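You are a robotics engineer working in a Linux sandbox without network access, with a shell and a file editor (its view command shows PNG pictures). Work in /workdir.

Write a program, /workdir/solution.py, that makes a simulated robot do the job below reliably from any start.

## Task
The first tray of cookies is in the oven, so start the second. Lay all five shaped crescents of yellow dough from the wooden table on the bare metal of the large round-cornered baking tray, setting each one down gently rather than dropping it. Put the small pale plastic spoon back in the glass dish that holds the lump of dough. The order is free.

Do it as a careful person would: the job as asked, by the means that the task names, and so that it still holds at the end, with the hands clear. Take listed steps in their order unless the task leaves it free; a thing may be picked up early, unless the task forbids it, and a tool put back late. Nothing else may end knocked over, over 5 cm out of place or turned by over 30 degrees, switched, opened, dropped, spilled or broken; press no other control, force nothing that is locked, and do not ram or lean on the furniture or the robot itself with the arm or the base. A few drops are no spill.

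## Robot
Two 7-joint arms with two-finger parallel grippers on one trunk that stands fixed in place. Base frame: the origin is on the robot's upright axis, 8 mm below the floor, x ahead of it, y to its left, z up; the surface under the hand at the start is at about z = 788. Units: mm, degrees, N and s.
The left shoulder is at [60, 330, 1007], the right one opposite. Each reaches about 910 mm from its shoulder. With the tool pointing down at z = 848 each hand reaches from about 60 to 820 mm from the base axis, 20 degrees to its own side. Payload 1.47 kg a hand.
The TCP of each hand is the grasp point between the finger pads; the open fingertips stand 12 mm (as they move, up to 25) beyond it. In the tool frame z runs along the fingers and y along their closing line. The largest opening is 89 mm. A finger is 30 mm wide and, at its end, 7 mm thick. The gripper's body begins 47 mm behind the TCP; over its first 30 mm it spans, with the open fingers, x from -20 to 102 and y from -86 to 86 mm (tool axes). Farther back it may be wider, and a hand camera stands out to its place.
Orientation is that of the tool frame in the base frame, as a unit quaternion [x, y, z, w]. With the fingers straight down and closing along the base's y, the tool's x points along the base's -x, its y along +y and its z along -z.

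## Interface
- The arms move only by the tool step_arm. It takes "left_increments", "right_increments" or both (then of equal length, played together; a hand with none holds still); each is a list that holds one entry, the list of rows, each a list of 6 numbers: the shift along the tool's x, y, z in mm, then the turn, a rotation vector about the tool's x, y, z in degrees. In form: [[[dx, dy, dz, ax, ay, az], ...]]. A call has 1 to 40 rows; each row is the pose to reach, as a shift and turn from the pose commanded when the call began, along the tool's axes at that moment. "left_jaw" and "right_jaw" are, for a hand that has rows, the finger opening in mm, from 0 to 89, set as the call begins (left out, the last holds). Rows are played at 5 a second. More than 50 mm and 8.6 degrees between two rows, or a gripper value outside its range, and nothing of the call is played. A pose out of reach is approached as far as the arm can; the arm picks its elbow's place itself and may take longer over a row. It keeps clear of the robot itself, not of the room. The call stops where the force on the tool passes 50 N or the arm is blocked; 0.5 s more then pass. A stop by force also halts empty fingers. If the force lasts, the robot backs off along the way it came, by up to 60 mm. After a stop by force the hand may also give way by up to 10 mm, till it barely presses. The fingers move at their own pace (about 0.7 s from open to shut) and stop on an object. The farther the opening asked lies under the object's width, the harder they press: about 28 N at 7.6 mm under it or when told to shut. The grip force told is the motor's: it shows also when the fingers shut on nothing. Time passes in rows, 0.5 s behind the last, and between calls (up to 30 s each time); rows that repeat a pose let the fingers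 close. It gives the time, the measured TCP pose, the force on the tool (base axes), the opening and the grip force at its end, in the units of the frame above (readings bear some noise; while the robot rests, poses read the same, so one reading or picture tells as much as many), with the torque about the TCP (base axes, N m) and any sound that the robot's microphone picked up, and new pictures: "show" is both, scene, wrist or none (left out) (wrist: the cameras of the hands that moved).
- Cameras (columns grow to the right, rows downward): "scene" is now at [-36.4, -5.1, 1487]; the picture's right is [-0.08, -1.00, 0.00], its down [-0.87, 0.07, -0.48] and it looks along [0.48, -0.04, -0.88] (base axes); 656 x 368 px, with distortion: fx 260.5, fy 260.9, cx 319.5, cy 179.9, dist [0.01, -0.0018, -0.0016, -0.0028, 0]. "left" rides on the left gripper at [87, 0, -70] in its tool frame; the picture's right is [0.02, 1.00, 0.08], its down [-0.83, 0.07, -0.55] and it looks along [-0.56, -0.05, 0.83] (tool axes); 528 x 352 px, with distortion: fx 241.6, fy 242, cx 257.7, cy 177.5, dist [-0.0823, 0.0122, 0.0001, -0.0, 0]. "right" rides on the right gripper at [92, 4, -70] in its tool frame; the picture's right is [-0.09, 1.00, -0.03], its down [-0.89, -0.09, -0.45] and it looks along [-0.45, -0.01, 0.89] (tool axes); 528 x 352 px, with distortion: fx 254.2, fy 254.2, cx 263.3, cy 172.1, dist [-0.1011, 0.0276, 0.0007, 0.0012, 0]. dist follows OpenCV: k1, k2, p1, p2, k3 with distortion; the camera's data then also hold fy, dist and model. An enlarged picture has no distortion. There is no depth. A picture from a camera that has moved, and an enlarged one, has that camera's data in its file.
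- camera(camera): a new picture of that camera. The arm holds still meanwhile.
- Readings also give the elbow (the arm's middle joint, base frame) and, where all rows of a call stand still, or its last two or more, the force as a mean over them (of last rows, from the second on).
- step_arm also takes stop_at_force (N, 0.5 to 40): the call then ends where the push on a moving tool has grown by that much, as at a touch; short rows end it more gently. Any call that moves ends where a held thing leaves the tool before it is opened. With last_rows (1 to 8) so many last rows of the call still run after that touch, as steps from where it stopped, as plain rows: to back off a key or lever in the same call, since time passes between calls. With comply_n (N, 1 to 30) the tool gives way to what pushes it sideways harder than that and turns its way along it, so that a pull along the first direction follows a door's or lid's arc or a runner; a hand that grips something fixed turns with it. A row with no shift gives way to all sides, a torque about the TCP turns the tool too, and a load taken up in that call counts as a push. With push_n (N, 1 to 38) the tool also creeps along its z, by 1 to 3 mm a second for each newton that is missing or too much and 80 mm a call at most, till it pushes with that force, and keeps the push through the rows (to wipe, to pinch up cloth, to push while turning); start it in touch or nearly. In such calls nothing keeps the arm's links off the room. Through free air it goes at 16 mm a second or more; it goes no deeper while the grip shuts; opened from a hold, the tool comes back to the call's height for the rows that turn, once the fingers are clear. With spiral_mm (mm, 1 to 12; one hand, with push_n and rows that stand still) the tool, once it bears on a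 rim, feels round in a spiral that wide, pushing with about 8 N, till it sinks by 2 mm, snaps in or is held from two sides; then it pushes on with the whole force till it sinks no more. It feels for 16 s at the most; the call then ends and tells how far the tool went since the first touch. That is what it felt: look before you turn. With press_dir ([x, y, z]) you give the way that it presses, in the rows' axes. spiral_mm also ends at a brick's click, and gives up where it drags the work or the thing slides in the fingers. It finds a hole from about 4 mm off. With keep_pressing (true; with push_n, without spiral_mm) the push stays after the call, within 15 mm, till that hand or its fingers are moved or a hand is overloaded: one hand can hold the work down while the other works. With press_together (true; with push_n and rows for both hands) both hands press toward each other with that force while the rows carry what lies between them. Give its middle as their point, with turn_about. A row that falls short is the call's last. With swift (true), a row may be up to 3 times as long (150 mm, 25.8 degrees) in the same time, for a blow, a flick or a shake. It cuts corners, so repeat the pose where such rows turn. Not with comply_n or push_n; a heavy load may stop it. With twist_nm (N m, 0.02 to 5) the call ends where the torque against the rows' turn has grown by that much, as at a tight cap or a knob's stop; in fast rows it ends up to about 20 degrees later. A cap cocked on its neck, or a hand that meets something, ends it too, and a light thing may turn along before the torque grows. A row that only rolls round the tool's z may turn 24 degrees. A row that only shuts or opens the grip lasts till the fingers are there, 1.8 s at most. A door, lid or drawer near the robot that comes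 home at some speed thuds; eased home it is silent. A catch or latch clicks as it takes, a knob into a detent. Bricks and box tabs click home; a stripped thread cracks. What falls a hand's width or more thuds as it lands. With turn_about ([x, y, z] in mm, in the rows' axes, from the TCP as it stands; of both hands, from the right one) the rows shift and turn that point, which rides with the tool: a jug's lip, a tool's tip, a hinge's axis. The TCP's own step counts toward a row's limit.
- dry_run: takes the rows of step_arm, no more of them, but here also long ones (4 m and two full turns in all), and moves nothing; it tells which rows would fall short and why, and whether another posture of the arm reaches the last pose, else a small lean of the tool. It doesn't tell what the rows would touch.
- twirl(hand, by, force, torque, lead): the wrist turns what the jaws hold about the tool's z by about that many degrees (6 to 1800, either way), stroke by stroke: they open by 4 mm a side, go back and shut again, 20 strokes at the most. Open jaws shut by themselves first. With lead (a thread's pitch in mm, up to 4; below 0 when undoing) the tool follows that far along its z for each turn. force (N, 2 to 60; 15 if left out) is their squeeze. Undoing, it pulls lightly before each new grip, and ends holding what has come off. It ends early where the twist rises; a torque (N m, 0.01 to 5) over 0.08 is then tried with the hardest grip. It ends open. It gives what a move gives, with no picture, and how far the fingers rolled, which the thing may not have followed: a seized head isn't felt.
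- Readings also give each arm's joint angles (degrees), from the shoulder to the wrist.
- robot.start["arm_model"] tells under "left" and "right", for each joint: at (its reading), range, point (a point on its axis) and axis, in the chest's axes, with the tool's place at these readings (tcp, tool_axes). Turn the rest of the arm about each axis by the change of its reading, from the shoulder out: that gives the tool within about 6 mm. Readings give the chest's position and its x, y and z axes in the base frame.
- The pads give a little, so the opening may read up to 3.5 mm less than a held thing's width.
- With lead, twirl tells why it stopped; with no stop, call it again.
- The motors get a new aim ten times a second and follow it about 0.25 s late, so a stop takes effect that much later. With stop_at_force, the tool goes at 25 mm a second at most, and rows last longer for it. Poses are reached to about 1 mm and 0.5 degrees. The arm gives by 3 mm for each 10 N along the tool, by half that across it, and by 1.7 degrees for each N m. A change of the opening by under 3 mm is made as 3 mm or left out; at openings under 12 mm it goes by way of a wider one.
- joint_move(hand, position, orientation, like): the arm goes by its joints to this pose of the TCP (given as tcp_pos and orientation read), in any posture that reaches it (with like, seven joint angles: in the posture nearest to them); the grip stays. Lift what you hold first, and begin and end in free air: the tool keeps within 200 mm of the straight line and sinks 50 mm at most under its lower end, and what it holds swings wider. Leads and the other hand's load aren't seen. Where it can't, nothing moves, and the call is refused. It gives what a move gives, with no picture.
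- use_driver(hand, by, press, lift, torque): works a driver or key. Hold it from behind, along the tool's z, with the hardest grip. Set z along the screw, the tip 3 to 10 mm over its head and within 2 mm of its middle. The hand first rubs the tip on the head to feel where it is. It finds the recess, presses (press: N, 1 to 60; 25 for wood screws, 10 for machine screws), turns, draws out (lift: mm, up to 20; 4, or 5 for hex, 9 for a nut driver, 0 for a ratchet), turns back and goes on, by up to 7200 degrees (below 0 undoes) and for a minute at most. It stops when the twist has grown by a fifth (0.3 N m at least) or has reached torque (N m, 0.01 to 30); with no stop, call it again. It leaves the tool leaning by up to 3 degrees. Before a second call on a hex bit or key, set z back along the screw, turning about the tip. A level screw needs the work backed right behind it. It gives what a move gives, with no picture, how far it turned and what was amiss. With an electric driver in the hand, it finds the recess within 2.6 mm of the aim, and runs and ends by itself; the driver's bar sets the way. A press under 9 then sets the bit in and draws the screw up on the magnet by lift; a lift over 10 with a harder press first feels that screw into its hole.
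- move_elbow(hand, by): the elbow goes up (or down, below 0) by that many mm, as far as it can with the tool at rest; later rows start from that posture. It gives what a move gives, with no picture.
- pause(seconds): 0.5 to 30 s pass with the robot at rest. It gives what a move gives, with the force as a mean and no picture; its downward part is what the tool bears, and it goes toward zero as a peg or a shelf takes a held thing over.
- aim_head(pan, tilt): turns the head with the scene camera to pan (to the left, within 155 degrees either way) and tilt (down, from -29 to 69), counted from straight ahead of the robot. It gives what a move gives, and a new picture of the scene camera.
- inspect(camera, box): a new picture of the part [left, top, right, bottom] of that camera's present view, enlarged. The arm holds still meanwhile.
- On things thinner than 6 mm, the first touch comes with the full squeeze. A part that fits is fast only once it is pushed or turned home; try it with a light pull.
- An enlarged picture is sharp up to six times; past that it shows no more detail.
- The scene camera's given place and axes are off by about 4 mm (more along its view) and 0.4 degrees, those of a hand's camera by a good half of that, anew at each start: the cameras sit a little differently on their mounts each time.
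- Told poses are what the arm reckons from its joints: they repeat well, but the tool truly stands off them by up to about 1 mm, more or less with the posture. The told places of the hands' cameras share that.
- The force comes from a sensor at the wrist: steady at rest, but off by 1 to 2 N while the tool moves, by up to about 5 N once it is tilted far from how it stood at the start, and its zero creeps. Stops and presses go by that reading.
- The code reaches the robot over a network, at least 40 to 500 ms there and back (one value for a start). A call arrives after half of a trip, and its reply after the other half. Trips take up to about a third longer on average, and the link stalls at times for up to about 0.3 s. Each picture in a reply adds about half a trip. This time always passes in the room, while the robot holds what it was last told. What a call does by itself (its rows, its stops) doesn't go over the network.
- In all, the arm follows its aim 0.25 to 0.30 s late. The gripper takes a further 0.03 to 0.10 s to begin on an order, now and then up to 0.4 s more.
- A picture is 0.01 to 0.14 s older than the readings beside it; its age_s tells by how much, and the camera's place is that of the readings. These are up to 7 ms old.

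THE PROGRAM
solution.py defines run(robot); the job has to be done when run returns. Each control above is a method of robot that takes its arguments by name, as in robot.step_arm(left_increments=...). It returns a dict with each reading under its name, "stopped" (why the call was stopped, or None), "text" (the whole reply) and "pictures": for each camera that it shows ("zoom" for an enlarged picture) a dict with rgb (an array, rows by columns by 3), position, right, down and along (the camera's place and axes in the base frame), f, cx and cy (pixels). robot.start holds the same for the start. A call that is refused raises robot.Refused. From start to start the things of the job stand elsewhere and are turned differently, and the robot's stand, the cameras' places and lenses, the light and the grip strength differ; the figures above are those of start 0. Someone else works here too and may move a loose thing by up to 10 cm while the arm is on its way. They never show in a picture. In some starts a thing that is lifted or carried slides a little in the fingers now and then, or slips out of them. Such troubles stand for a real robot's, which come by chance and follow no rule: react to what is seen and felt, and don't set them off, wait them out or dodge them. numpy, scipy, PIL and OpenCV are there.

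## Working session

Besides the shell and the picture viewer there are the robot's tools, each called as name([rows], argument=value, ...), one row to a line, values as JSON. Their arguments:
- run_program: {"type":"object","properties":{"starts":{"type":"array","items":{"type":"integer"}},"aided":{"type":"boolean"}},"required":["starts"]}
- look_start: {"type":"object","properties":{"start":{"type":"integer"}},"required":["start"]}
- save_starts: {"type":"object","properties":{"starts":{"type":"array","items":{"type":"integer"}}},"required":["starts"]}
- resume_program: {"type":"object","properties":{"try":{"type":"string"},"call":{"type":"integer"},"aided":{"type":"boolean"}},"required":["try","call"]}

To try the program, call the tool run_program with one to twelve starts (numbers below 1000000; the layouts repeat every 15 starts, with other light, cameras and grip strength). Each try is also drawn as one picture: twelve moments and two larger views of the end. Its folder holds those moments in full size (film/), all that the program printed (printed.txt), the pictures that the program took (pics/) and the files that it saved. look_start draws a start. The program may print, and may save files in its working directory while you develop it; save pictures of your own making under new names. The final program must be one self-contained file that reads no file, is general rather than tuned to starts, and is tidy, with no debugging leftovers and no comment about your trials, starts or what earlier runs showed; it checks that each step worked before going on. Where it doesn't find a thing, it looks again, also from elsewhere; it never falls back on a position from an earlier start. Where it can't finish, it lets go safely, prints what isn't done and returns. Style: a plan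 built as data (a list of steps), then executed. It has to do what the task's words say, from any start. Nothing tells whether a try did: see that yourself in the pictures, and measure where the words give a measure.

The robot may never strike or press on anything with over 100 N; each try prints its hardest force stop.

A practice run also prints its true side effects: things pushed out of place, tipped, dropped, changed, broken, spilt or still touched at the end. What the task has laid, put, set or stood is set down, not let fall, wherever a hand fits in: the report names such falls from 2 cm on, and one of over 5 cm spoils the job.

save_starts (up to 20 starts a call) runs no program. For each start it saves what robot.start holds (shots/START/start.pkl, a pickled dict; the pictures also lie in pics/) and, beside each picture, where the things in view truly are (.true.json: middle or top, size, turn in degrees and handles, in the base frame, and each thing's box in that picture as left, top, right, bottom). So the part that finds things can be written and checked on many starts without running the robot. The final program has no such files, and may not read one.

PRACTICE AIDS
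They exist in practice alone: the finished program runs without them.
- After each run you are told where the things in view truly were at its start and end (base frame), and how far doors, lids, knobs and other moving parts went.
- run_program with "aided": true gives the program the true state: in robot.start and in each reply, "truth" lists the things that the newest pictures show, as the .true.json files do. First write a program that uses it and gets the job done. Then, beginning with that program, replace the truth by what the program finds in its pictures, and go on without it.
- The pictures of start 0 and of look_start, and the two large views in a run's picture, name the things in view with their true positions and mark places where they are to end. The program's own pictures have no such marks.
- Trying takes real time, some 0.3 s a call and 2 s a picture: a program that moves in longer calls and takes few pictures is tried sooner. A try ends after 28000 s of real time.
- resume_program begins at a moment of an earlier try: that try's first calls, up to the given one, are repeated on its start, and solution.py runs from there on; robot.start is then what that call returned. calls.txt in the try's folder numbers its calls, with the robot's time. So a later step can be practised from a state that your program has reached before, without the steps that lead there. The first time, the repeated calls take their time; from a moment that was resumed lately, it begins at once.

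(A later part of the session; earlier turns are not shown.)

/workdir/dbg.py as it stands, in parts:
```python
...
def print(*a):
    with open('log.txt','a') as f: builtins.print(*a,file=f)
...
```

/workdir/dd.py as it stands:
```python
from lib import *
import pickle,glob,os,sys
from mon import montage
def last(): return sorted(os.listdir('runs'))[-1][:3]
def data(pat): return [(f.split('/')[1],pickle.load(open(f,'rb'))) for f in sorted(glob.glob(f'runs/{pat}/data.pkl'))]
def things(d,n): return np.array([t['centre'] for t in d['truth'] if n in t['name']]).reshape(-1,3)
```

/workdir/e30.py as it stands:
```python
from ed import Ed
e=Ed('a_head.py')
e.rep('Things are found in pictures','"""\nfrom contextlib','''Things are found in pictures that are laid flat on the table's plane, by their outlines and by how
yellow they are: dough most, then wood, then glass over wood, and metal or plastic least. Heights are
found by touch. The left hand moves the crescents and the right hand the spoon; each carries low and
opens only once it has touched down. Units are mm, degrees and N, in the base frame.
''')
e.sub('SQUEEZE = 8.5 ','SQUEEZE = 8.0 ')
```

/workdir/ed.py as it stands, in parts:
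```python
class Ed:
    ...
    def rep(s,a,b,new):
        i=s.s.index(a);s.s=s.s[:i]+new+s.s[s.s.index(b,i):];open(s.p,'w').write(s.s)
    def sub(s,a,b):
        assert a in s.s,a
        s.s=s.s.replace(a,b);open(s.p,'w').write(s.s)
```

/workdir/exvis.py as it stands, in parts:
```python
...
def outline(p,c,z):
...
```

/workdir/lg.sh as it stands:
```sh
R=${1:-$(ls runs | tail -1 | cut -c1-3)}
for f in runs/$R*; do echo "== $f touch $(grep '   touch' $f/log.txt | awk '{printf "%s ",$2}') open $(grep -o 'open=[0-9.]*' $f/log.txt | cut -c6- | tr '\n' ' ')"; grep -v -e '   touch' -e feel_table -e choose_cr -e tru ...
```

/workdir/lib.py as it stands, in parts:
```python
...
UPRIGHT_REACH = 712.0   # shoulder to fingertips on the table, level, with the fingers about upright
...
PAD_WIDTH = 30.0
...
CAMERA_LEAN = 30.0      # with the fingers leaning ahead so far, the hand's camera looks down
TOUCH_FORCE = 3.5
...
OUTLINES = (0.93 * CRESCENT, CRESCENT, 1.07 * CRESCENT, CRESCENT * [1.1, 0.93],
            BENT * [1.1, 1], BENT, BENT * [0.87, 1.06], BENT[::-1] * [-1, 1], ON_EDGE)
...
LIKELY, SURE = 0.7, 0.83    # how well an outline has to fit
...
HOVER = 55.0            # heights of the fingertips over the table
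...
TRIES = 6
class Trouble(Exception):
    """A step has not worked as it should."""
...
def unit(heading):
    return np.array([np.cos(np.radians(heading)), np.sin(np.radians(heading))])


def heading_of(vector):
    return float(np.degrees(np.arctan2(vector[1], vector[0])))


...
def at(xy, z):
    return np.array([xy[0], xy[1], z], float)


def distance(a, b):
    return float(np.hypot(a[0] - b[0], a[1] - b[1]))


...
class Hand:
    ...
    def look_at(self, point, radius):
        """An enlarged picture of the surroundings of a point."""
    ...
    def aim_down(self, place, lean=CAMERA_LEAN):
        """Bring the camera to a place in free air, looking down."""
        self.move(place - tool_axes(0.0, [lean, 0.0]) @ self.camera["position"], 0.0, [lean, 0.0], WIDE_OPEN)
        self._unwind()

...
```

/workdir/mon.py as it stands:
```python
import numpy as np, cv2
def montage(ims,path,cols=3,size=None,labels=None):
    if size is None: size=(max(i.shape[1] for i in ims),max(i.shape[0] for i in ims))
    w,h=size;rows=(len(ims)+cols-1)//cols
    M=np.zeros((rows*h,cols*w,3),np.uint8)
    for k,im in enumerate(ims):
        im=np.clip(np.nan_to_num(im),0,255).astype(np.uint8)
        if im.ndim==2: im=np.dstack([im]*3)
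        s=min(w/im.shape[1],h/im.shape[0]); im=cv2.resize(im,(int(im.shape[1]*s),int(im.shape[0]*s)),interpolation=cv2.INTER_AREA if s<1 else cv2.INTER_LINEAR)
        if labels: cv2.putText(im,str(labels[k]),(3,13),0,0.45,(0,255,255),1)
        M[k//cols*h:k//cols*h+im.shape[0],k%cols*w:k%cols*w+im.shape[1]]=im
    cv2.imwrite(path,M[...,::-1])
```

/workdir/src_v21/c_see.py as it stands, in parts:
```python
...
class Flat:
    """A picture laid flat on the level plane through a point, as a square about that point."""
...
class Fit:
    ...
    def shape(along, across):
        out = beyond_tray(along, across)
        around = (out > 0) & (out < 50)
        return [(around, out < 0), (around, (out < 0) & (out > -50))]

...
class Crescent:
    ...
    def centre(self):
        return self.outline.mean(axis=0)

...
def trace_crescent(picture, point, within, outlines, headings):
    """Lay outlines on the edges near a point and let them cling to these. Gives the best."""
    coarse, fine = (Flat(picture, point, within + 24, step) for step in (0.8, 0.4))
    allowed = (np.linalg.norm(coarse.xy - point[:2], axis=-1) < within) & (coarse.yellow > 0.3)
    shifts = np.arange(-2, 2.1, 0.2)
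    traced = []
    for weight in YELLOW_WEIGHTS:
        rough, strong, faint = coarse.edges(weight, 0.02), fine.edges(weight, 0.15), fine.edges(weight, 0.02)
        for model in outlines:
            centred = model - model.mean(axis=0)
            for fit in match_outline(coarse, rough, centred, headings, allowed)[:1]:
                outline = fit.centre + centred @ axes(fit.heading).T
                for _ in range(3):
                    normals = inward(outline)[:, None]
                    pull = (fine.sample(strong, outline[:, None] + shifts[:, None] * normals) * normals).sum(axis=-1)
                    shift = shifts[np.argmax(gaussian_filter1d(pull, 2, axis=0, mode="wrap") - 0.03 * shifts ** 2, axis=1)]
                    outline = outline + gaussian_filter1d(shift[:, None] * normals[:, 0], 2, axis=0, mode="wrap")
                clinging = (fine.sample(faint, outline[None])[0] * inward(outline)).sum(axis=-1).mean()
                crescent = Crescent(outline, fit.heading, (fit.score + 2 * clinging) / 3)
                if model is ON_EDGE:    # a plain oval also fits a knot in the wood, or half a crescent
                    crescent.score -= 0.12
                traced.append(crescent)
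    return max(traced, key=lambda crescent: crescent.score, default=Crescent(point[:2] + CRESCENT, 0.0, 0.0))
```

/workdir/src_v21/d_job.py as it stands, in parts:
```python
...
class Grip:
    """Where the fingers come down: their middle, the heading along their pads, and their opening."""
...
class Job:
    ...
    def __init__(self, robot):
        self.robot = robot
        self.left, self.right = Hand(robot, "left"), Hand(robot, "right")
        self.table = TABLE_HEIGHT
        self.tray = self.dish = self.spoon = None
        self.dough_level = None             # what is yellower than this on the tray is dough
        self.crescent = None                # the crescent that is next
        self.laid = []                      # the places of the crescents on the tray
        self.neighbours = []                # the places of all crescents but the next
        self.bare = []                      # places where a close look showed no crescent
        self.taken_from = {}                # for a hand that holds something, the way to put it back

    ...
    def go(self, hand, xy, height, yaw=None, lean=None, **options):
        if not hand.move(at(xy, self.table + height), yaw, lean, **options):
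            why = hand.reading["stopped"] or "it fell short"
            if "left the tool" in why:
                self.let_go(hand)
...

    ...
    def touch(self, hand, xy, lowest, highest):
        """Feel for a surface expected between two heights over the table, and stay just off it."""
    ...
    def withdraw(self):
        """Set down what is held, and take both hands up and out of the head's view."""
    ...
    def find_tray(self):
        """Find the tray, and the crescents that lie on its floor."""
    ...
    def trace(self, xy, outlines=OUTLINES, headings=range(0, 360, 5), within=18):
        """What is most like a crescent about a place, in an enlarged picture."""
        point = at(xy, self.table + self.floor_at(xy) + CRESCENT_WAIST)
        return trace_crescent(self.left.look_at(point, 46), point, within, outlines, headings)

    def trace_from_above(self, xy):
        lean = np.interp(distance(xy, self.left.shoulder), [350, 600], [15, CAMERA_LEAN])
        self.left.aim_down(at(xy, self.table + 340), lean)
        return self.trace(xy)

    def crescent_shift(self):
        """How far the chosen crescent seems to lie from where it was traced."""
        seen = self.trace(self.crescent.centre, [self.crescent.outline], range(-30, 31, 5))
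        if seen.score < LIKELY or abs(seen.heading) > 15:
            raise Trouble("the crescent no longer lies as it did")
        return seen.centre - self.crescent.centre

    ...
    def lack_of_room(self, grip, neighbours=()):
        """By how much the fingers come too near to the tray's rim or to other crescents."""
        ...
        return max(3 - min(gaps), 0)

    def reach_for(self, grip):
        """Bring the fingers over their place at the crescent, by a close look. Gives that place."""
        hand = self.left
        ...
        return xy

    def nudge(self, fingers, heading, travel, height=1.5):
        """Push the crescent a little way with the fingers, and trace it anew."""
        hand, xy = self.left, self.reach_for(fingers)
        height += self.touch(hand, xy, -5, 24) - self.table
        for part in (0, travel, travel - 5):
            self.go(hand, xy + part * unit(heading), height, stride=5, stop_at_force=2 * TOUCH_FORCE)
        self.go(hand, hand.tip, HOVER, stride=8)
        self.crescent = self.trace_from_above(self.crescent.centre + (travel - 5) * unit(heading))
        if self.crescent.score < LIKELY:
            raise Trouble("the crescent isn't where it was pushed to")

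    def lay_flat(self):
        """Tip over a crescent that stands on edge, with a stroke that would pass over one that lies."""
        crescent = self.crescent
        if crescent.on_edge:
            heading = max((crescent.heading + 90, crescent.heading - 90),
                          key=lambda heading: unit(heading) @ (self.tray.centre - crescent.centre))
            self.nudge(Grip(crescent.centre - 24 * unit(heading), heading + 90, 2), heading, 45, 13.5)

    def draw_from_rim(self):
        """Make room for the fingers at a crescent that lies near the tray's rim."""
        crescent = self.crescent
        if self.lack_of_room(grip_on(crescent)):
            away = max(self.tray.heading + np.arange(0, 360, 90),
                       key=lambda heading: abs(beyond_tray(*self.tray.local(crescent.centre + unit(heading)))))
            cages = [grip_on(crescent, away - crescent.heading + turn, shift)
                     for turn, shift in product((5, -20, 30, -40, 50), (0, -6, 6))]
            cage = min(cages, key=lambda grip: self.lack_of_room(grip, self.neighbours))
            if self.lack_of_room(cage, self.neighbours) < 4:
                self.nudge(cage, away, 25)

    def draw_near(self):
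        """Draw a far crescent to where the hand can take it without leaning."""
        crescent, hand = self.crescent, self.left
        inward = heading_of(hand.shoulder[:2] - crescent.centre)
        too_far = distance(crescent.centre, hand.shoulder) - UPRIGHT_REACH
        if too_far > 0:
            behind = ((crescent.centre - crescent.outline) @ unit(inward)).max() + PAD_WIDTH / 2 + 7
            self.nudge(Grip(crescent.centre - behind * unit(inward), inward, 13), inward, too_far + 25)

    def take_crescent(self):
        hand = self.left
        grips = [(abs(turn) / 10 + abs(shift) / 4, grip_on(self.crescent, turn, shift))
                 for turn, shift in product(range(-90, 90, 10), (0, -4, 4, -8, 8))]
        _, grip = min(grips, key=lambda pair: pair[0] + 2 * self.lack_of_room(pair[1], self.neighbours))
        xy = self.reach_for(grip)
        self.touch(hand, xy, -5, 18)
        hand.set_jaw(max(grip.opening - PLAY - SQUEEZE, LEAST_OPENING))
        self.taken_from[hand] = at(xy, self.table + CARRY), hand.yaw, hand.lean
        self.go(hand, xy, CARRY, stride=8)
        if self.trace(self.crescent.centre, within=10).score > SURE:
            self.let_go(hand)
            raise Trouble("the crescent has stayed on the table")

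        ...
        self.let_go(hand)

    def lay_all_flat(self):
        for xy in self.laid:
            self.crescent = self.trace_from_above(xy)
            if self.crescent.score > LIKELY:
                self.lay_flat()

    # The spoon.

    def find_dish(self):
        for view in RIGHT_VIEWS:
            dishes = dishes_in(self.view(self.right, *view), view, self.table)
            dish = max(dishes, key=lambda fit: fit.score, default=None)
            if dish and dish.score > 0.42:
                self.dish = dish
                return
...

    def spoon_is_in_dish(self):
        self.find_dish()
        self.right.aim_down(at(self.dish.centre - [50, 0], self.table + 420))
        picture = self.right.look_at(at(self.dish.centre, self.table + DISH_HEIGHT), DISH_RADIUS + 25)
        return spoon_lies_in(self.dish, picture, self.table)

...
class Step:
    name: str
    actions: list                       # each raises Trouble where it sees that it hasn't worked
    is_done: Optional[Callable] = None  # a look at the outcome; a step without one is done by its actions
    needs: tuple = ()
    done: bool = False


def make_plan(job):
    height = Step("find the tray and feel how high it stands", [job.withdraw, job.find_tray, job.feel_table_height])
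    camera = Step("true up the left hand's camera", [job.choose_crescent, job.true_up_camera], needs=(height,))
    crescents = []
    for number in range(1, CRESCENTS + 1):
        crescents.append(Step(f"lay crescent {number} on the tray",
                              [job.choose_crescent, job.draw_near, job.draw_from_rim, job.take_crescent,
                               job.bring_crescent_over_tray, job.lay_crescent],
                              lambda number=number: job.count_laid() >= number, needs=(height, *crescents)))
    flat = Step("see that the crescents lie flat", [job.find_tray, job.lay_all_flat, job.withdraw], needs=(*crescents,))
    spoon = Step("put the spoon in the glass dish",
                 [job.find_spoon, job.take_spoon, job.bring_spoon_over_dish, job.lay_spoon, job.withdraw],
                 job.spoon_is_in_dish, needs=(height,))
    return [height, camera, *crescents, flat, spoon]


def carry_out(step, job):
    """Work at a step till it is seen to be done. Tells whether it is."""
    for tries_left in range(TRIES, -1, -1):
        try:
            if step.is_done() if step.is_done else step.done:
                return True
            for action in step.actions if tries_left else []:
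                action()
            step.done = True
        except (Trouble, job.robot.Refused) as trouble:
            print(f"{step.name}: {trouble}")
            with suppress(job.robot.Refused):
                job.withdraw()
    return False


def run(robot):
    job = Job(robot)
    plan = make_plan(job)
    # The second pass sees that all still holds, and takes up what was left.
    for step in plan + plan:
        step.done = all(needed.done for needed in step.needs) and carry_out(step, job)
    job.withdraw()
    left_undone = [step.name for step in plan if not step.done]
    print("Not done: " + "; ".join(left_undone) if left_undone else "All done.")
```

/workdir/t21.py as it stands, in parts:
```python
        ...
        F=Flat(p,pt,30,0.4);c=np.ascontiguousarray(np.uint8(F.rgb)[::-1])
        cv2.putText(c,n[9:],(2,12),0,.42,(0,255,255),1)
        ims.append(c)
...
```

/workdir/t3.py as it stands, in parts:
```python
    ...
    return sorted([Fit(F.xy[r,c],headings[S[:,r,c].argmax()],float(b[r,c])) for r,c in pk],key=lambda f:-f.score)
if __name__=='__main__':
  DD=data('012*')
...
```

```bash
cd /workdir && cat >> e30.py <<'E'
e=Ed('c_see.py')
e.sub('''                    shift = shifts[np.argmax(gaussian_filter1d(pull, 2, axis=0, mode="wrap") - 0.03 * shifts ** 2, axis=1)]
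''','''                    pull = gaussian_filter1d(pull, 2, axis=0, mode="wrap")
                    shift = shifts[np.argmax(pull - 0.03 * shifts ** 2, axis=1)]
''')
e=Ed('d_job.py')
e.sub('self.left.look_at(point, 46)','self.left.look_at(point, max(within + 28, 46))')
e.rep('    def trace_from_above','    def crescent_shift','''    def trace_from_above(self, xy, within=18):
        lean = np.interp(distance(xy, self.left.shoulder), [350, 600], [15, CAMERA_LEAN])
        self.left.aim_down(at(xy, self.table + 340), lean)
        return self.trace(xy, within=within)

    def trace_pushed(self, heading, by):
        """Find the chosen crescent again after a push."""
        self.crescent = self.trace_from_above(self.crescent.centre + by * unit(heading), 30)
        if self.crescent.score < LIKELY:
            raise Trouble("the crescent isn't where it was pushed to")

''')
e.rep('    def nudge','    def draw_from_rim','''    def nudge(self, fingers, heading, travel, height=1.5):
        """Set the fingers down by the crescent and push it a little way."""
        hand, xy = self.left, self.reach_for(fingers)
        height += self.touch(hand, xy, -5, 24) - self.table
        for part in (0, travel, travel - 5):
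            self.go(hand, xy + part * unit(heading), height, stride=5, stop_at_force=2 * TOUCH_FORCE)
        self.go(hand, hand.tip, HOVER, stride=8)

    def lay_flat(self):
        """Tip over a crescent that stands on edge, with a stroke that passes over it once it lies."""
        crescent = self.crescent
        if crescent.on_edge and not self.lack_of_room(Grip(crescent.centre, crescent.heading, 50)):
            heading = max((crescent.heading + 90, crescent.heading - 90),
                          key=lambda heading: unit(heading) @ (self.tray.centre - crescent.centre))
            self.nudge(Grip(crescent.centre - 24 * unit(heading), heading + 90, 2), heading, 45, 13.5)
            self.trace_pushed(heading, 22)

''')
e.sub('''                self.nudge(cage, away, 25)
''','''                self.nudge(cage, away, 25)
                self.trace_pushed(away, 18)
''')
e.rep('        inward = heading_of(hand.shoulder[:2] - crescent.centre)','    def take_crescent','''        home = heading_of(hand.shoulder[:2] - crescent.centre)
        too_far = distance(crescent.centre, hand.shoulder) - UPRIGHT_REACH
        if too_far > 0:
            behind = ((crescent.centre - crescent.outline) @ unit(home)).max() + PAD_WIDTH / 2 + 7
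            self.nudge(Grip(crescent.centre - behind * unit(home), home, 13), home, too_far + 25)
            self.trace_pushed(home, too_far + 15)

''')
e.rep('    def lay_all_flat','    # The spoon.','''    def all_lie_flat(self):
        """Look closely at the crescents on the tray. One that stands on edge becomes the chosen one."""
        self.find_tray()
        for xy in self.laid:
            self.crescent = self.trace_from_above(xy)
            if self.crescent.score > LIKELY and self.crescent.on_edge:
                return False
        return True

''')
e.sub('''    def spoon_is_in_dish(self):
''','''    def spoon_is_in_dish(self):
        self.withdraw()
''')
e.sub("# the crescent that is next","# the crescent that is chosen next")
e.rep('    flat = Step(','    return [height','''    flat = Step("see that the crescents lie flat", [job.lay_flat], job.all_lie_flat, needs=tuple(crescents))
    spoon = Step("put the spoon in the glass dish",
                 [job.find_spoon, job.take_spoon, job.bring_spoon_over_dish, job.lay_spoon],
                 job.spoon_is_in_dish, needs=(height,))
''')
e.sub('''[job.choose_crescent, job.draw_near, job.draw_from_rim, job.take_crescent,
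''','''[job.choose_crescent, job.draw_near, job.lay_flat, job.draw_from_rim, job.take_crescent,
''')
e.rep('    is_done: Optional','def make_plan','''    check: Optional[Callable] = None    # a look at the outcome; a step without one is done by its actions
    needs: tuple = ()
    done: bool = False


''')
e.rep('def carry_out','def run(','''def carry_out(step, job):
    """Work at a step till it is seen to be done. Tells whether it is."""
    for _ in range(TRIES):
        try:
            if step.check() if step.check else step.done:
                return True
            for action in step.actions:
                action()
            if step.check and not step.check():
                raise Trouble("a look shows that it isn't done yet")
            return True
        except (Trouble, job.robot.Refused) as trouble:
            print(f"{step.name}: {trouble}")
            with suppress(job.robot.Refused):
                job.withdraw()
    return False


''')
E
python e30.py && sh build.sh && awk 'length>120' lib.py; python -m pyflakes lib.py 2>&1 | head
cat > t22.py <<'E'
from dd import *
for n,D in data('022_start13')+data('017_*'):
    for i,e in enumerate(D):
        if ('nudge' in e['stack']):
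            p=e['p'];P=p['position'];ray=p['along']+p['right']*(p['rgb'].shape[1]/2-p['cx'])/p['f']+p['down']*(p['rgb'].shape[0]/2-p['cy'])/p['f']
            pt=P+ray*(e['z0']+6-P[2])/ray[2]
            c=trace_crescent(p,pt,30,OUTLINES,range(0,360,5))
            print(n,i,round(c.score,2),c.on_edge,np.ptp(c.outline @ unit(c.heading + 90)),c.centre-pt[:2])
E
python t22.py
```

```text
python3.13: No module named pyflakes
022_start13 38 0.98 False 23.833062572128824 [9.43510661 1.69070706]
022_start13 51 0.78 True 16.922863476716657 [ 4.39250461 -4.76811182]
022_start13 52 0.49 False 26.178622470826603 [ -7.2120193  -28.79285444]
017_start15 27 0.74 False 20.869471171803013 [-10.1827319    0.63933324]
017_start15 28 0.88 False 21.04506144849961 [-13.6005847   22.04641511]
017_start15 32 0.78 False 21.084451607089136 [-10.27580027   1.27462715]
017_start15 33 0.46 False 25.09833208003711 [29.84799766 -1.79192962]
017_start15 46 0.96 False 23.760027563076505 [-6.44959735  0.15327001]
017_start15 47 0.9 False 22.402384259003156 [-3.24014917 -3.95948262]
017_start16 46 0.78 True 14.871540345881158 [-10.39409818  15.88902218]
017_start16 47 0.81 True 15.255669370609667 [15.2299614   5.22058542]
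017_start17 46 0.81 True 14.603287199419015 [-18.20970114  13.47571992]
017_start17 47 0.86 False 19.877964676869453 [11.74509862  1.31940163]
017_start19 48 0.88 False 18.78192638209623 [-0.75482447 11.65132306]
017_start19 49 0.83 False 19.039006719559268 [-8.8072096  -0.33009688]
017_start21 45 0.79 False 22.80744003978384 [-3.19336937 10.67523886]
017_start21 46 0.81 False 19.784037414018883 [  1.49092092 -16.71648502]
```

run_program(starts=[60,62,63,64,65,67,71,72,73,74])

```text
start 60: the program ran to its end; ended at 374 s after 235 calls; force stops 0; side effects: none; picture: runs/023_start60/film.png
truly, at the start (base frame, mm): dough crescent middle [520.0, 373.0, 794.0]; round-cornered baking tray middle [607.0, 6.0, 803.0], turned -84.0 degrees; dough crescent middle [541.0, 276.0, 794.0]; dough crescent middle [751.0, 257.0, 794.0]; dough crescent middle [601.0, 291.0, 794.0]; dough crescent middle [359.0, 350.0, 794.0]; plastic spoon middle [332.0, -398.0, 790.0], turned -85.0 degrees; glass dish middle [535.0, -388.0, 810.0], turned -72.0 degrees; dough bit middle [506.0, -369.0, 798.0]; dough bit middle [540.0, -362.0, 797.0]
truly, at the end (base frame, mm): dough crescent middle [567.0, 62.0, 797.0]; round-cornered baking tray middle [607.0, 6.0, 803.0], turned -84.0 degrees; dough crescent middle [698.0, 80.0, 797.0]; dough crescent middle [439.0, 49.0, 797.0]; dough crescent middle [633.0, 69.0, 797.0]; dough crescent middle [512.0, 71.0, 797.0]; plastic spoon middle [513.0, -356.0, 805.0], turned 42.0 degrees; glass dish middle [535.0, -388.0, 810.0], turned -72.0 degrees; mixer speed slider middle [721.0, -647.0, 942.0], slid to 0.0 (shut 0.0, open 24.0); dough lump middle [548.0, -410.0, 808.0]; dough bit middle [506.0, -369.0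, 798.0]; dough bit middle [540.0, -362.0, 797.0]; hand mixer middle [692.0, -652.0, 863.0], turned -83.0 degrees
truly, parts that move: mixer speed slider slides from 0 (shut) to 24 (open) mm: 0 at the start, 0 to 0 on the way, 0 at the end

start 62: the program ran to its end; ended at 388 s after 222 calls; force stops 0; side effects: none; picture: runs/023_start62/film.png
truly, at the start (base frame, mm): dough crescent middle [322.0, 303.0, 791.0]; round-cornered baking tray middle [551.0, -17.0, 801.0], turned -81.0 degrees; dough crescent middle [476.0, 212.0, 791.0]; dough crescent middle [631.0, 282.0, 791.0]; dough crescent middle [719.0, 345.0, 791.0]; dough crescent middle [295.0, 243.0, 791.0]; plastic spoon middle [316.0, -455.0, 788.0], turned -91.0 degrees; glass dish middle [541.0, -422.0, 807.0], turned -80.0 degrees
truly, at the end (base frame, mm): dough crescent middle [574.0, 47.0, 794.0]; round-cornered baking tray middle [551.0, -17.0, 801.0], turned -81.0 degrees; dough crescent middle [639.0, 57.0, 794.0]; dough crescent middle [506.0, 38.0, 794.0]; dough crescent middle [446.0, 24.0, 794.0]; dough crescent middle [377.0, 16.0, 794.0]; plastic spoon middle [534.0, -393.0, 800.0], turned 29.0 degrees; glass dish middle [541.0, -422.0, 807.0], turned -80.0 degrees; mixer speed slider middle [695.0, -664.0, 940.0], slid to 0.0 (shut 0.0, open 24.0); dough lump middle [551.0, -445.0, 805.0]; dough bit middle [515.0, -398.0, 796.0]; dough bit middle [549.0, -396.0, 795.0]; hand mixer middle [667.0, -670.0, 861.0], turned -80.0 degrees
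truly, parts that move: mixer speed slider slides from 0 (shut) to 24 (open) mm: 0 at the start, 0 to 0 on the way, 0 at the end

start 63: the program ran to its end; ended at 402 s after 221 calls; force stops 0; side effects: none; picture: runs/023_start63/film.png
truly, at the start (base frame, mm): dough crescent middle [277.0, 349.0, 784.0]; round-cornered baking tray middle [558.0, -9.0, 793.0], turned 93.0 degrees; dough crescent middle [355.0, 226.0, 784.0]; dough crescent middle [707.0, 376.0, 783.0]; dough crescent middle [472.0, 358.0, 784.0]; dough crescent middle [496.0, 307.0, 784.0]; plastic spoon middle [283.0, -411.0, 780.0], turned 125.0 degrees; glass dish middle [674.0, -409.0, 800.0], turned -3.0 degrees
truly, at the end (base frame, mm): dough crescent middle [461.0, 47.0, 787.0]; round-cornered baking tray middle [558.0, -9.0, 793.0], turned 93.0 degrees; dough crescent middle [591.0, 51.0, 787.0]; dough crescent middle [395.0, 43.0, 786.0]; dough crescent middle [525.0, 49.0, 787.0]; dough crescent middle [647.0, 56.0, 787.0]; plastic spoon middle [646.0, -417.0, 792.0], turned 105.0 degrees; glass dish middle [674.0, -409.0, 800.0], turned -3.0 degrees; mixer speed slider middle [647.0, -664.0, 932.0], slid to 0.0 (shut 0.0, open 24.0); dough bit middle [645.0, -428.0, 788.0]; dough bit middle [651.0, -395.0, 787.0]; hand mixer middle [618.0, -668.0, 853.0], turned -84.0 degrees; dough lump middle [699.0, -404.0, 798.0]
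truly, parts that move: mixer speed slider slides from 0 (shut) to 24 (open) mm: 0 at the start, 0 to 0 on the way, 0 at the end

start 64: the program ran to its end; ended at 365 s after 222 calls; force stops 0; side effects: none; picture: runs/023_start64/film.png
truly, at the start (base frame, mm): dough crescent middle [536.0, 338.0, 778.0]; round-cornered baking tray middle [467.0, -20.0, 788.0], turned -84.0 degrees; dough crescent middle [659.0, 301.0, 778.0]; dough crescent middle [602.0, 314.0, 778.0]; dough crescent middle [437.0, 321.0, 778.0]; dough crescent middle [264.0, 331.0, 778.0]; plastic spoon middle [222.0, -521.0, 775.0], turned 69.0 degrees; glass dish middle [549.0, -471.0, 794.0], turned -124.0 degrees
truly, at the end (base frame, mm): dough crescent middle [489.0, 43.0, 781.0]; round-cornered baking tray middle [467.0, -20.0, 788.0], turned -84.0 degrees; dough crescent middle [425.0, 37.0, 781.0]; dough crescent middle [365.0, 27.0, 781.0]; dough crescent middle [558.0, 64.0, 782.0]; dough crescent middle [299.0, 21.0, 781.0]; plastic spoon middle [559.0, -438.0, 788.0], turned 161.0 degrees; glass dish middle [549.0, -471.0, 794.0], turned -124.0 degrees; mixer speed slider middle [610.0, -704.0, 927.0], slid to 0.0 (shut 0.0, open 24.0); dough lump middle [540.0, -494.0, 792.0]; dough bit middle [547.0, -436.0, 783.0]; dough bit middle [573.0, -458.0, 782.0]; hand mixer middle [581.0, -706.0, 848.0], turned -88.0 degrees
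truly, parts that move: mixer speed slider slides from 0 (shut) to 24 (open) mm: 0 at the start, 0 to 0 on the way, 0 at the end

start 65: the program ran to its end; ended at 343 s after 222 calls; force stops 0; side effects: none; picture: runs/023_start65/film.png
truly, at the start (base frame, mm): dough crescent middle [537.0, 269.0, 777.0]; round-cornered baking tray middle [578.0, -32.0, 787.0], turned -82.0 degrees; dough crescent middle [541.0, 327.0, 777.0]; dough crescent middle [676.0, 320.0, 777.0]; dough crescent middle [743.0, 244.0, 777.0]; dough crescent middle [296.0, 300.0, 777.0]; plastic spoon middle [345.0, -408.0, 773.0], turned 136.0 degrees; glass dish middle [599.0, -432.0, 793.0], turned -44.0 degrees; dough bit middle [590.0, -407.0, 780.0]; dough bit middle [564.0, -429.0, 781.0]
truly, at the end (base frame, mm): dough crescent middle [668.0, 26.0, 785.0]; round-cornered baking tray middle [578.0, -32.0, 787.0], turned -82.0 degrees; dough crescent middle [595.0, 34.0, 780.0]; dough crescent middle [404.0, 6.0, 780.0]; dough crescent middle [468.0, 15.0, 780.0]; dough crescent middle [532.0, 22.0, 780.0]; plastic spoon middle [572.0, -426.0, 785.0], turned -112.0 degrees; glass dish middle [599.0, -432.0, 793.0], turned -44.0 degrees; dough bit middle [564.0, -429.0, 781.0]; dough lump middle [621.0, -445.0, 791.0]; dough bit middle [590.0, -407.0, 780.0]; mixer speed slider middle [713.0, -681.0, 926.0], slid to 0.0 (shut 0.0, open 24.0); hand mixer middle [684.0, -687.0, 847.0], turned -81.0 degrees
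truly, parts that move: mixer speed slider slides from 0 (shut) to 24 (open) mm: 0 at the start, 0 to 0 on the way, 0 at the end; left mixer spindle turns from 0 (shut) to 360 (open) degrees: 0 at the start, 0 to 0 on the way, 0 at the end

start 67: the program ran to its end; ended at 387 s after 224 calls; force stops 0; side effects: none; picture: runs/023_start67/film.png
truly, at the start (base frame, mm): dough crescent middle [680.0, 340.0, 790.0]; round-cornered baking tray middle [606.0, -12.0, 799.0], turned 97.0 degrees; dough crescent middle [749.0, 313.0, 790.0]; dough crescent middle [423.0, 295.0, 789.0]; dough crescent middle [578.0, 392.0, 790.0]; dough crescent middle [312.0, 332.0, 790.0]; plastic spoon middle [331.0, -486.0, 786.0], turned -85.0 degrees; glass dish middle [575.0, -383.0, 806.0], turned -87.0 degrees
truly, at the end (base frame, mm): dough crescent middle [625.0, 51.0, 793.0]; round-cornered baking tray middle [606.0, -12.0, 799.0], turned 97.0 degrees; dough crescent middle [431.0, 30.0, 793.0]; dough crescent middle [558.0, 45.0, 792.0]; dough crescent middle [689.0, 60.0, 793.0]; dough crescent middle [501.0, 34.0, 793.0]; plastic spoon middle [563.0, -350.0, 799.0], turned 28.0 degrees; glass dish middle [575.0, -383.0, 806.0], turned -87.0 degrees; dough lump middle [582.0, -407.0, 804.0]; dough bit middle [553.0, -356.0, 794.0]; dough bit middle [587.0, -358.0, 793.0]; hand mixer middle [728.0, -629.0, 859.0], turned -82.0 degrees
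truly, parts that move: mixer speed slider slides from 0 (shut) to 24 (open) mm: 0 at the start, 0 to 0 on the way, 0 at the end

start 71: the program ran to its end; ended at 383 s after 228 calls; force stops 0; side effects: none; picture: runs/023_start71/film.png
truly, at the start (base frame, mm): dough crescent middle [344.0, 273.0, 795.0]; round-cornered baking tray middle [575.0, -103.0, 804.0], turned -94.0 degrees; dough crescent middle [542.0, 278.0, 795.0]; dough crescent middle [511.0, 151.0, 795.0]; dough crescent middle [628.0, 264.0, 795.0]; dough crescent middle [451.0, 277.0, 795.0]; plastic spoon middle [241.0, -375.0, 791.0], turned 44.0 degrees; glass dish middle [608.0, -498.0, 811.0], turned -108.0 degrees; dough bit middle [596.0, -465.0, 799.0]; dough bit middle [627.0, -480.0, 798.0]
truly, at the end (base frame, mm): dough crescent middle [532.0, -129.0, 798.0]; round-cornered baking tray middle [575.0, -103.0, 804.0], turned -94.0 degrees; dough crescent middle [615.0, -48.0, 798.0]; dough crescent middle [421.0, -37.0, 798.0]; dough crescent middle [483.0, -40.0, 798.0]; dough crescent middle [546.0, -40.0, 798.0]; plastic spoon middle [609.0, -463.0, 805.0], turned 8.0 degrees; glass dish middle [608.0, -498.0, 811.0], turned -108.0 degrees; dough bit middle [596.0, -465.0, 799.0]; dough lump middle [606.0, -523.0, 809.0]; dough bit middle [627.0, -480.0, 798.0]; mixer speed slider middle [571.0, -766.0, 943.0], slid to 0.0 (shut 0.0, open 24.0); hand mixer middle [542.0, -765.0, 864.0], turned -93.0 degrees
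truly, parts that move: mixer speed slider slides from 0 (shut) to 24 (open) mm: 0 at the start, 0 to 0 on the way, 0 at the end

start 72: the program ran to its end; ended at 361 s after 225 calls; force stops 0; side effects: none; picture: runs/023_start72/film.png
truly, at the start (base frame, mm): dough crescent middle [307.0, 319.0, 786.0]; round-cornered baking tray middle [600.0, -26.0, 795.0], turned -83.0 degrees; dough crescent middle [720.0, 263.0, 786.0]; dough crescent middle [534.0, 345.0, 786.0]; dough crescent middle [525.0, 270.0, 786.0]; dough crescent middle [259.0, 229.0, 786.0]; plastic spoon middle [339.0, -330.0, 782.0], turned -1.0 degrees; glass dish middle [618.0, -466.0, 802.0], turned -64.0 degrees; dough bit middle [587.0, -450.0, 790.0]
truly, at the end (base frame, mm): dough crescent middle [436.0, 13.0, 789.0]; round-cornered baking tray middle [600.0, -26.0, 795.0], turned -83.0 degrees; dough crescent middle [617.0, 25.0, 789.0]; dough crescent middle [564.0, 29.0, 789.0]; dough crescent middle [689.0, 46.0, 789.0]; dough crescent middle [493.0, 24.0, 789.0]; plastic spoon middle [592.0, -437.0, 796.0], turned 50.0 degrees; glass dish middle [618.0, -466.0, 802.0], turned -64.0 degrees; dough bit middle [587.0, -450.0, 790.0]; mixer speed slider middle [721.0, -678.0, 934.0], slid to 0.0 (shut 0.0, open 24.0); dough lump middle [633.0, -485.0, 800.0]; dough bit middle [619.0, -439.0, 789.0]; hand mixer middle [692.0, -683.0, 855.0], turned -82.0 degrees
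truly, parts that move: mixer speed slider slides from 0 (shut) to 24 (open) mm: 0 at the start, 0 to 0 on the way, 0 at the end

start 73: the program ran to its end; ended at 460 s after 247 calls; force stops 0; side effects: none; picture: runs/023_start73/film.png
truly, at the start (base frame, mm): dough crescent middle [562.0, 162.0, 793.0]; round-cornered baking tray middle [594.0, -132.0, 802.0], turned -92.0 degrees; dough crescent middle [460.0, 231.0, 793.0]; dough crescent middle [812.0, 135.0, 793.0]; dough crescent middle [764.0, 198.0, 793.0]; dough crescent middle [329.0, 169.0, 793.0]; plastic spoon middle [288.0, -369.0, 789.0], turned -33.0 degrees; glass dish middle [662.0, -554.0, 809.0], turned -57.0 degrees
truly, at the end (base frame, mm): dough crescent middle [568.0, -72.0, 796.0]; round-cornered baking tray middle [594.0, -132.0, 802.0], turned -92.0 degrees; dough crescent middle [628.0, -72.0, 796.0]; dough crescent middle [563.0, -146.0, 797.0]; dough crescent middle [435.0, -66.0, 796.0]; dough crescent middle [497.0, -66.0, 796.0]; plastic spoon middle [634.0, -535.0, 802.0], turned 55.0 degrees; glass dish middle [662.0, -554.0, 809.0], turned -57.0 degrees; dough bit middle [629.0, -543.0, 797.0]; dough bit middle [660.0, -528.0, 796.0]; dough lump middle [680.0, -572.0, 807.0]; mixer speed slider middle [609.0, -795.0, 941.0], slid to 0.0 (shut 0.0, open 24.0)
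truly, parts that move: mixer speed slider slides from 0 (shut) to 24 (open) mm: 0 at the start, 0 to 0 on the way, 0 at the end; left mixer spindle turns from 0 (shut) to 360 (open) degrees: 0 at the start, 0 to 0 on the way, 0 at the end

start 74: the program ran to its end; ended at 344 s after 222 calls; force stops 0; side effects: none; picture: runs/023_start74/film.png
truly, at the start (base frame, mm): dough crescent middle [481.0, 300.0, 785.0]; round-cornered baking tray middle [618.0, -87.0, 795.0], turned -93.0 degrees; dough crescent middle [358.0, 277.0, 785.0]; dough crescent middle [473.0, 178.0, 785.0]; dough crescent middle [688.0, 166.0, 785.0]; dough crescent middle [544.0, 291.0, 785.0]; plastic spoon middle [298.0, -566.0, 782.0], turned 33.0 degrees; glass dish middle [552.0, -483.0, 801.0], turned -51.0 degrees
truly, at the end (base frame, mm): dough crescent middle [661.0, -29.0, 788.0]; round-cornered baking tray middle [618.0, -87.0, 795.0], turned -93.0 degrees; dough crescent middle [466.0, -23.0, 788.0]; dough crescent middle [593.0, -98.0, 788.0]; dough crescent middle [532.0, -25.0, 788.0]; dough crescent middle [596.0, -27.0, 788.0]; plastic spoon middle [528.0, -458.0, 795.0], turned 65.0 degrees; glass dish middle [552.0, -483.0, 801.0], turned -51.0 degrees; dough lump middle [572.0, -498.0, 799.0]; dough bit middle [521.0, -475.0, 790.0]; dough bit middle [547.0, -456.0, 789.0]; mixer speed slider middle [619.0, -749.0, 934.0], slid to 0.0 (shut 0.0, open 24.0); hand mixer middle [590.0, -749.0, 855.0], turned -92.0 degrees
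truly, parts that move: mixer speed slider slides from 0 (shut) to 24 (open) mm: 0 at the start, 0 to 0 on the way, 0 at the end
```

```bash
cd /workdir && sh lg.sh; python t21.py '023_*'
```

```text
== runs/023_start60 touch 6.9 -1.5 2.8 -1.3 2.8 -1.5 3.0 -1.5 2.8 -0.8 -1.0 2.8 -0.8 20.4  open 22.0 24.4 24.0 24.0 20.9 11.2 
 1   [236] nudge  (np.float64(96.5), 25) c=[753.9 257.5] s=0.98
 1 All done.
== runs/023_start62 touch 3.1 -1.1 3.4 -0.9 3.3 -1.1 3.1 -1.0 3.3 -0.8 3.2 0.3 24.7  open 24.9 24.9 24.1 24.9 24.9 10.9 
 1 All done.
== runs/023_start63 touch -4.3 -1.0 3.0 -1.3 3.2 -0.9 3.1 -1.2 3.0 -0.9 3.1 0.1 20.4  open 24.8 24.8 24.8 24.8 24.0 11.2 
 1 All done.
== runs/023_start64 touch -9.1 -1.0 3.2 -0.9 3.1 -1.0 3.0 -0.5 3.1 -1.3 3.0 -0.6 19.4  open 22.7 24.3 24.3 22.7 23.7 11.2 
 1 All done.
== runs/023_start65 touch -10.7 -1.0 3.1 -1.0 3.4 -1.1 3.2 -1.1 3.1 -0.8 3.2 -0.4 20.9  open 22.0 24.5 24.0 24.5 22.8 11.2 
 1 All done.
== runs/023_start67 touch 1.6 -0.9 3.1 -1.4 2.9 -0.9 3.1 -1.0 3.1 -1.2 3.1 0.1 20.3  open 24.4 24.8 20.9 23.9 23.7 11.2 
 1 All done.
== runs/023_start71 touch 7.1 -1.1 3.1 -0.9 3.1 -1.0 3.3 -0.6 3.2 -0.9 3.2 -0.5 20.1  open 24.8 24.0 23.2 22.8 20.8 10.8 
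 1 All done.
== runs/023_start72 touch -2.4 -1.1 2.9 -1.1 2.9 -1.0 3.1 -1.0 3.0 -0.8 3.2 0.5 21.8  open 24.4 24.9 23.5 24.9 24.9 10.7 
 1 All done.
== runs/023_start73 touch 6.2 -1.5 3.1 -1.3 2.6 -1.7 3.0 2.6 -1.0 2.8 5.8 -1.2 2.8 -1.2 16.5  open 24.3 24.3 23.5 24.0 22.7 11.1 
 1   [220] nudge  (169.54803611123373, 31.18005893029806) c=[766.3 199.7] s=0.98
 1   [295] nudge  (165.49013147123338, 93.27081448883735) c=[815.4 134.5] s=0.97
 1 All done.
== runs/023_start74 touch -3.0 -1.0 3.1 -0.9 3.2 -0.8 3.2 -0.6 3.3 -0.8 3.1 0.4 22.8  open 24.8 24.4 24.8 24.4 23.6 10.8 
 1 All done.
0Traceback (most recent call last):
  File "/workdir/t21.py", line 15, in <module>
    cv2.imwrite('v/m0.png',np.vstack([np.hstack(ims[i:i+10]) for i in range(0,len(ims),10)])[...,::-1])
                           ~~~~~~~~~^^^^^^^^^^^^^^^^^^^^^^^^^^^^^^^^^^^^^^^^^^^^^^^^^^^^^^^^
    return _nx.concatenate(arrs, 0, dtype=dtype, casting=casting)
           ~~~~~~~~~~~~~~~^^^^^^^^^^^^^^^^^^^^^^^^^^^^^^^^^^^^^^^
ValueError: need at least one array to concatenate
```

View /workdir/v/m0.png

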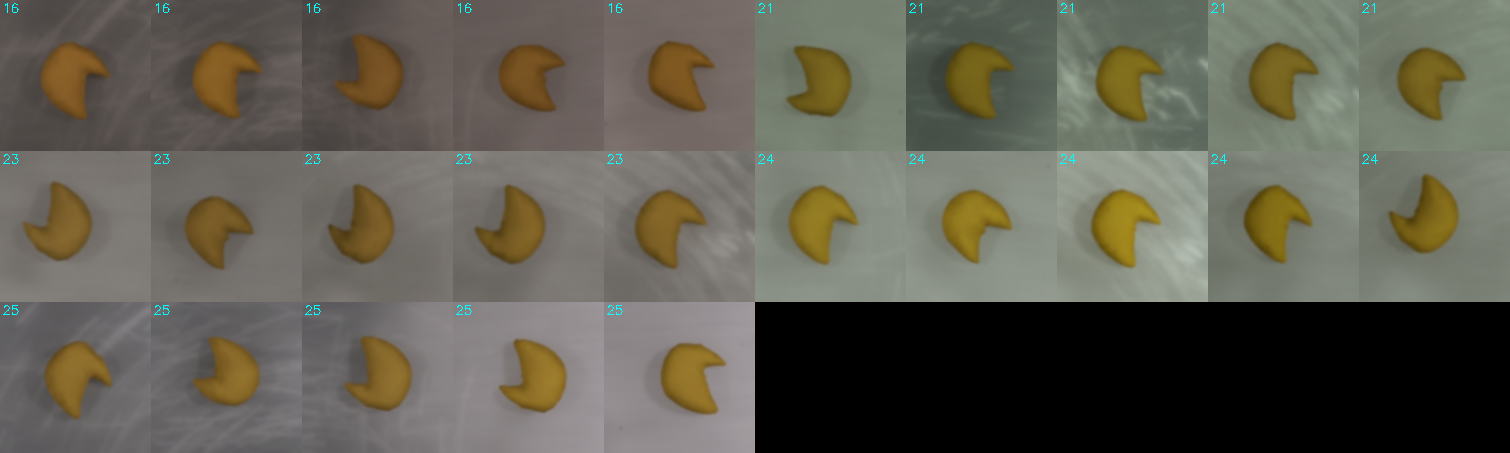

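```bash
cd /workdir && sed -i "s/lay_all_flat/all_lie_flat/; s/cv2.putText(c,n\[9:\],/k=trace_crescent(p,pt,18,OUTLINES,range(0,360,5));cv2.putText(c,n[9:]+f' {k.score:.2f} {np.ptp(k.outline@unit(k.heading+90)):.1f}',/" t21.py && python t21.py '023_*'
```

```text
50
```

View /workdir/v/m0.png

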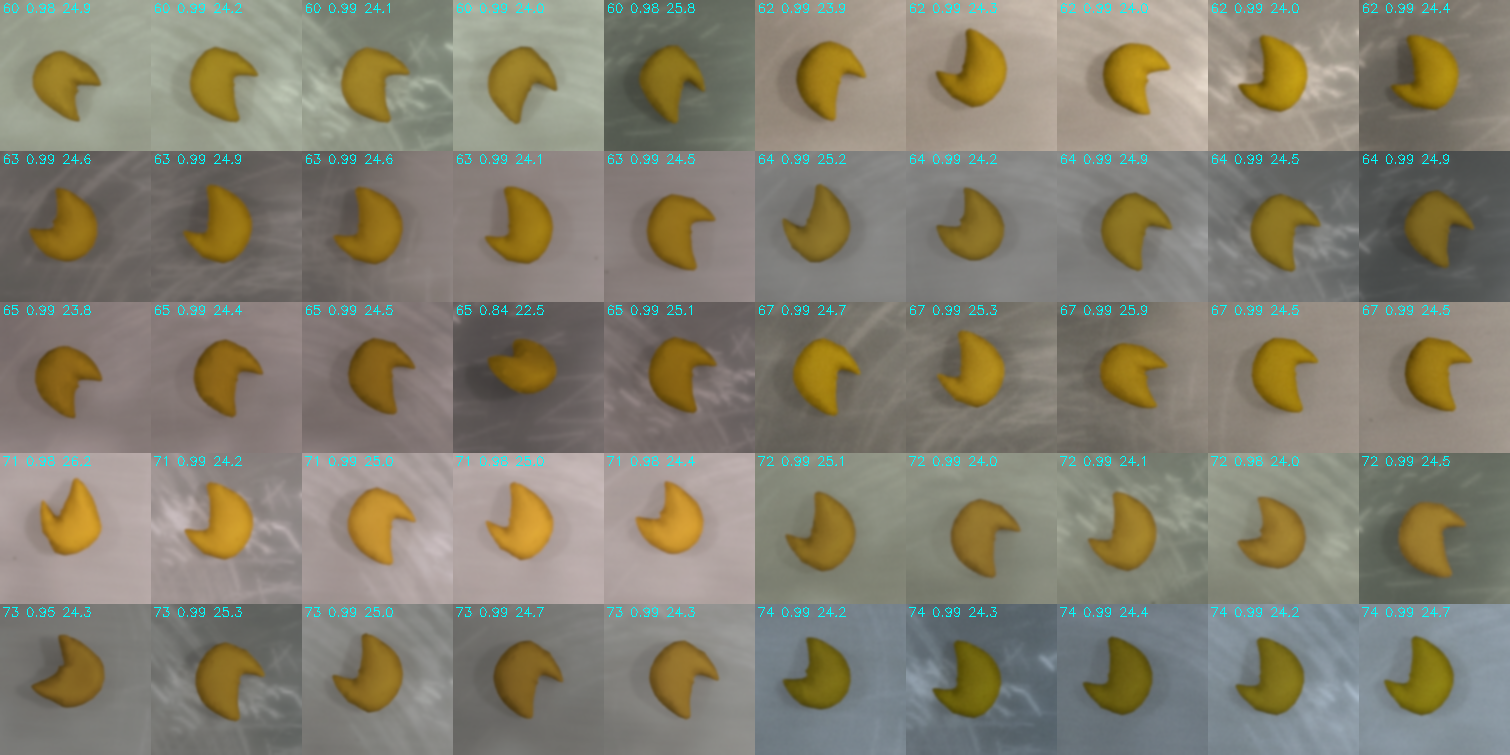

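```bash
cd /workdir && cat > t23.py <<'E'
from dd import *
def mid(e,h=6):
    p=e['p'];P=p['position'];ray=p['along']+p['right']*(p['rgb'].shape[1]/2-p['cx'])/p['f']+p['down']*(p['rgb'].shape[0]/2-p['cy'])/p['f']
    return P+ray*(e['z0']+h-P[2])/ray[2]
if __name__=='__main__':
  ims=[]
  for n,D in data(sys.argv[1]):
    for i,e in enumerate(D):
        if 'take_crescent' in e['stack'] and 'reach_for' not in e['stack'] and e['w']<23.3:
            h=D[i-1];pt=mid(h)
            tops=[d for d in D[:i] if 'trace_from_above' in d['stack'] and distance(mid(d),pt)<25]
            t=tops[-1];k=trace_crescent(t['p'],mid(t),18,OUTLINES,range(0,360,5))
            yaw=heading_of(h['frame'][:,0])
            F=Flat(t['p'],at(k.centre,pt[2]),40,0.4);c=np.ascontiguousarray(np.uint8(F.rgb))
            P=lambda xy:np.int32((xy-F.xy[0,0])/0.4)
            cv2.polylines(c,[P(k.outline)],True,(255,0,0),1)
            for s in(-1,1):
                m=k.centre+s*17*unit(yaw+90);cv2.polylines(c,[P(np.array([m-15*unit(yaw),m+15*unit(yaw)]))],False,(0,0,255),1)
            c=np.ascontiguousarray(c[::-1])
            turn=(yaw-k.heading-85+90)%180-90
            cv2.putText(c,f"{n[9:]} w{e['w']} t{turn:.0f} {k.score:.2f} {np.ptp(k.outline@unit(k.heading-5)):.1f}",(2,12),0,.42,(0,255,255),1)
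            cv2.putText(c,f"{k.centre.round()}",(2,192),0,.42,(0,255,255),1)
            ims.append(c)
  while len(ims)%6: ims.append(ims[0]*0)
  cv2.imwrite('v/m0.png',np.vstack([np.hstack(ims[i:i+6]) for i in range(0,len(ims),6)])[...,::-1])
E
python t23.py '023_*'
```

```text
(no output)
```

View /workdir/v/m0.png

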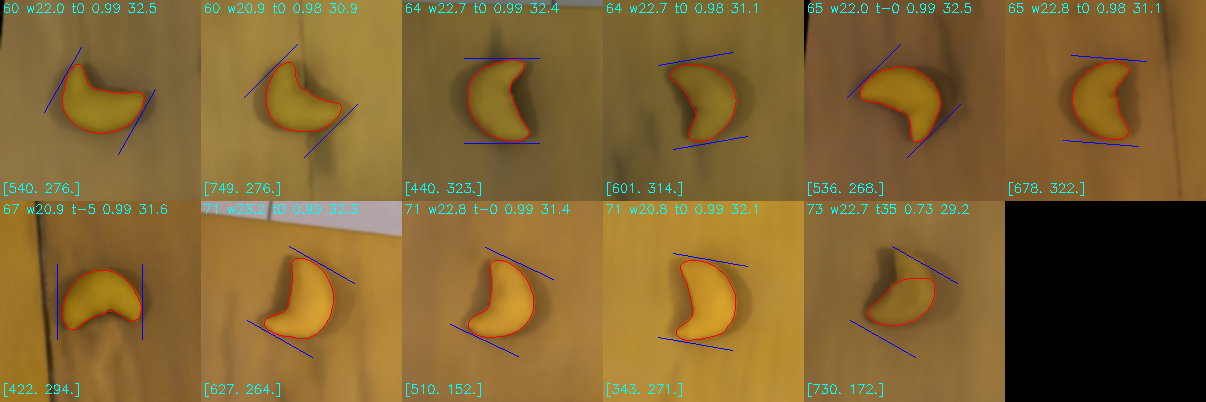

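```bash
cd /workdir && sed -n 25,48p runs/023_start71/calls.txt | cut -c1-260
```

```text
25 57.5 s inspect
26 59.0 s step_arm
27 61.1 s step_arm
28 64.8 s step_arm
29 65.6 s step_arm
30 71.3 s step_arm
31 73.1 s step_arm
32 73.3 s inspect
33 77.8 s step_arm
34 78.0 s camera
35 79.3 s step_arm
36 79.4 s camera
37 81.2 s step_arm
38 84.3 s step_arm
39 85.1 s step_arm
40 86.2 s step_arm
41 89.8 s step_arm
42 92.3 s step_arm
43 94.4 s joint_move
44 94.5 s camera
45 95.8 s step_arm
46 95.9 s camera
47 98.7 s step_arm
48 98.8 s camera
```

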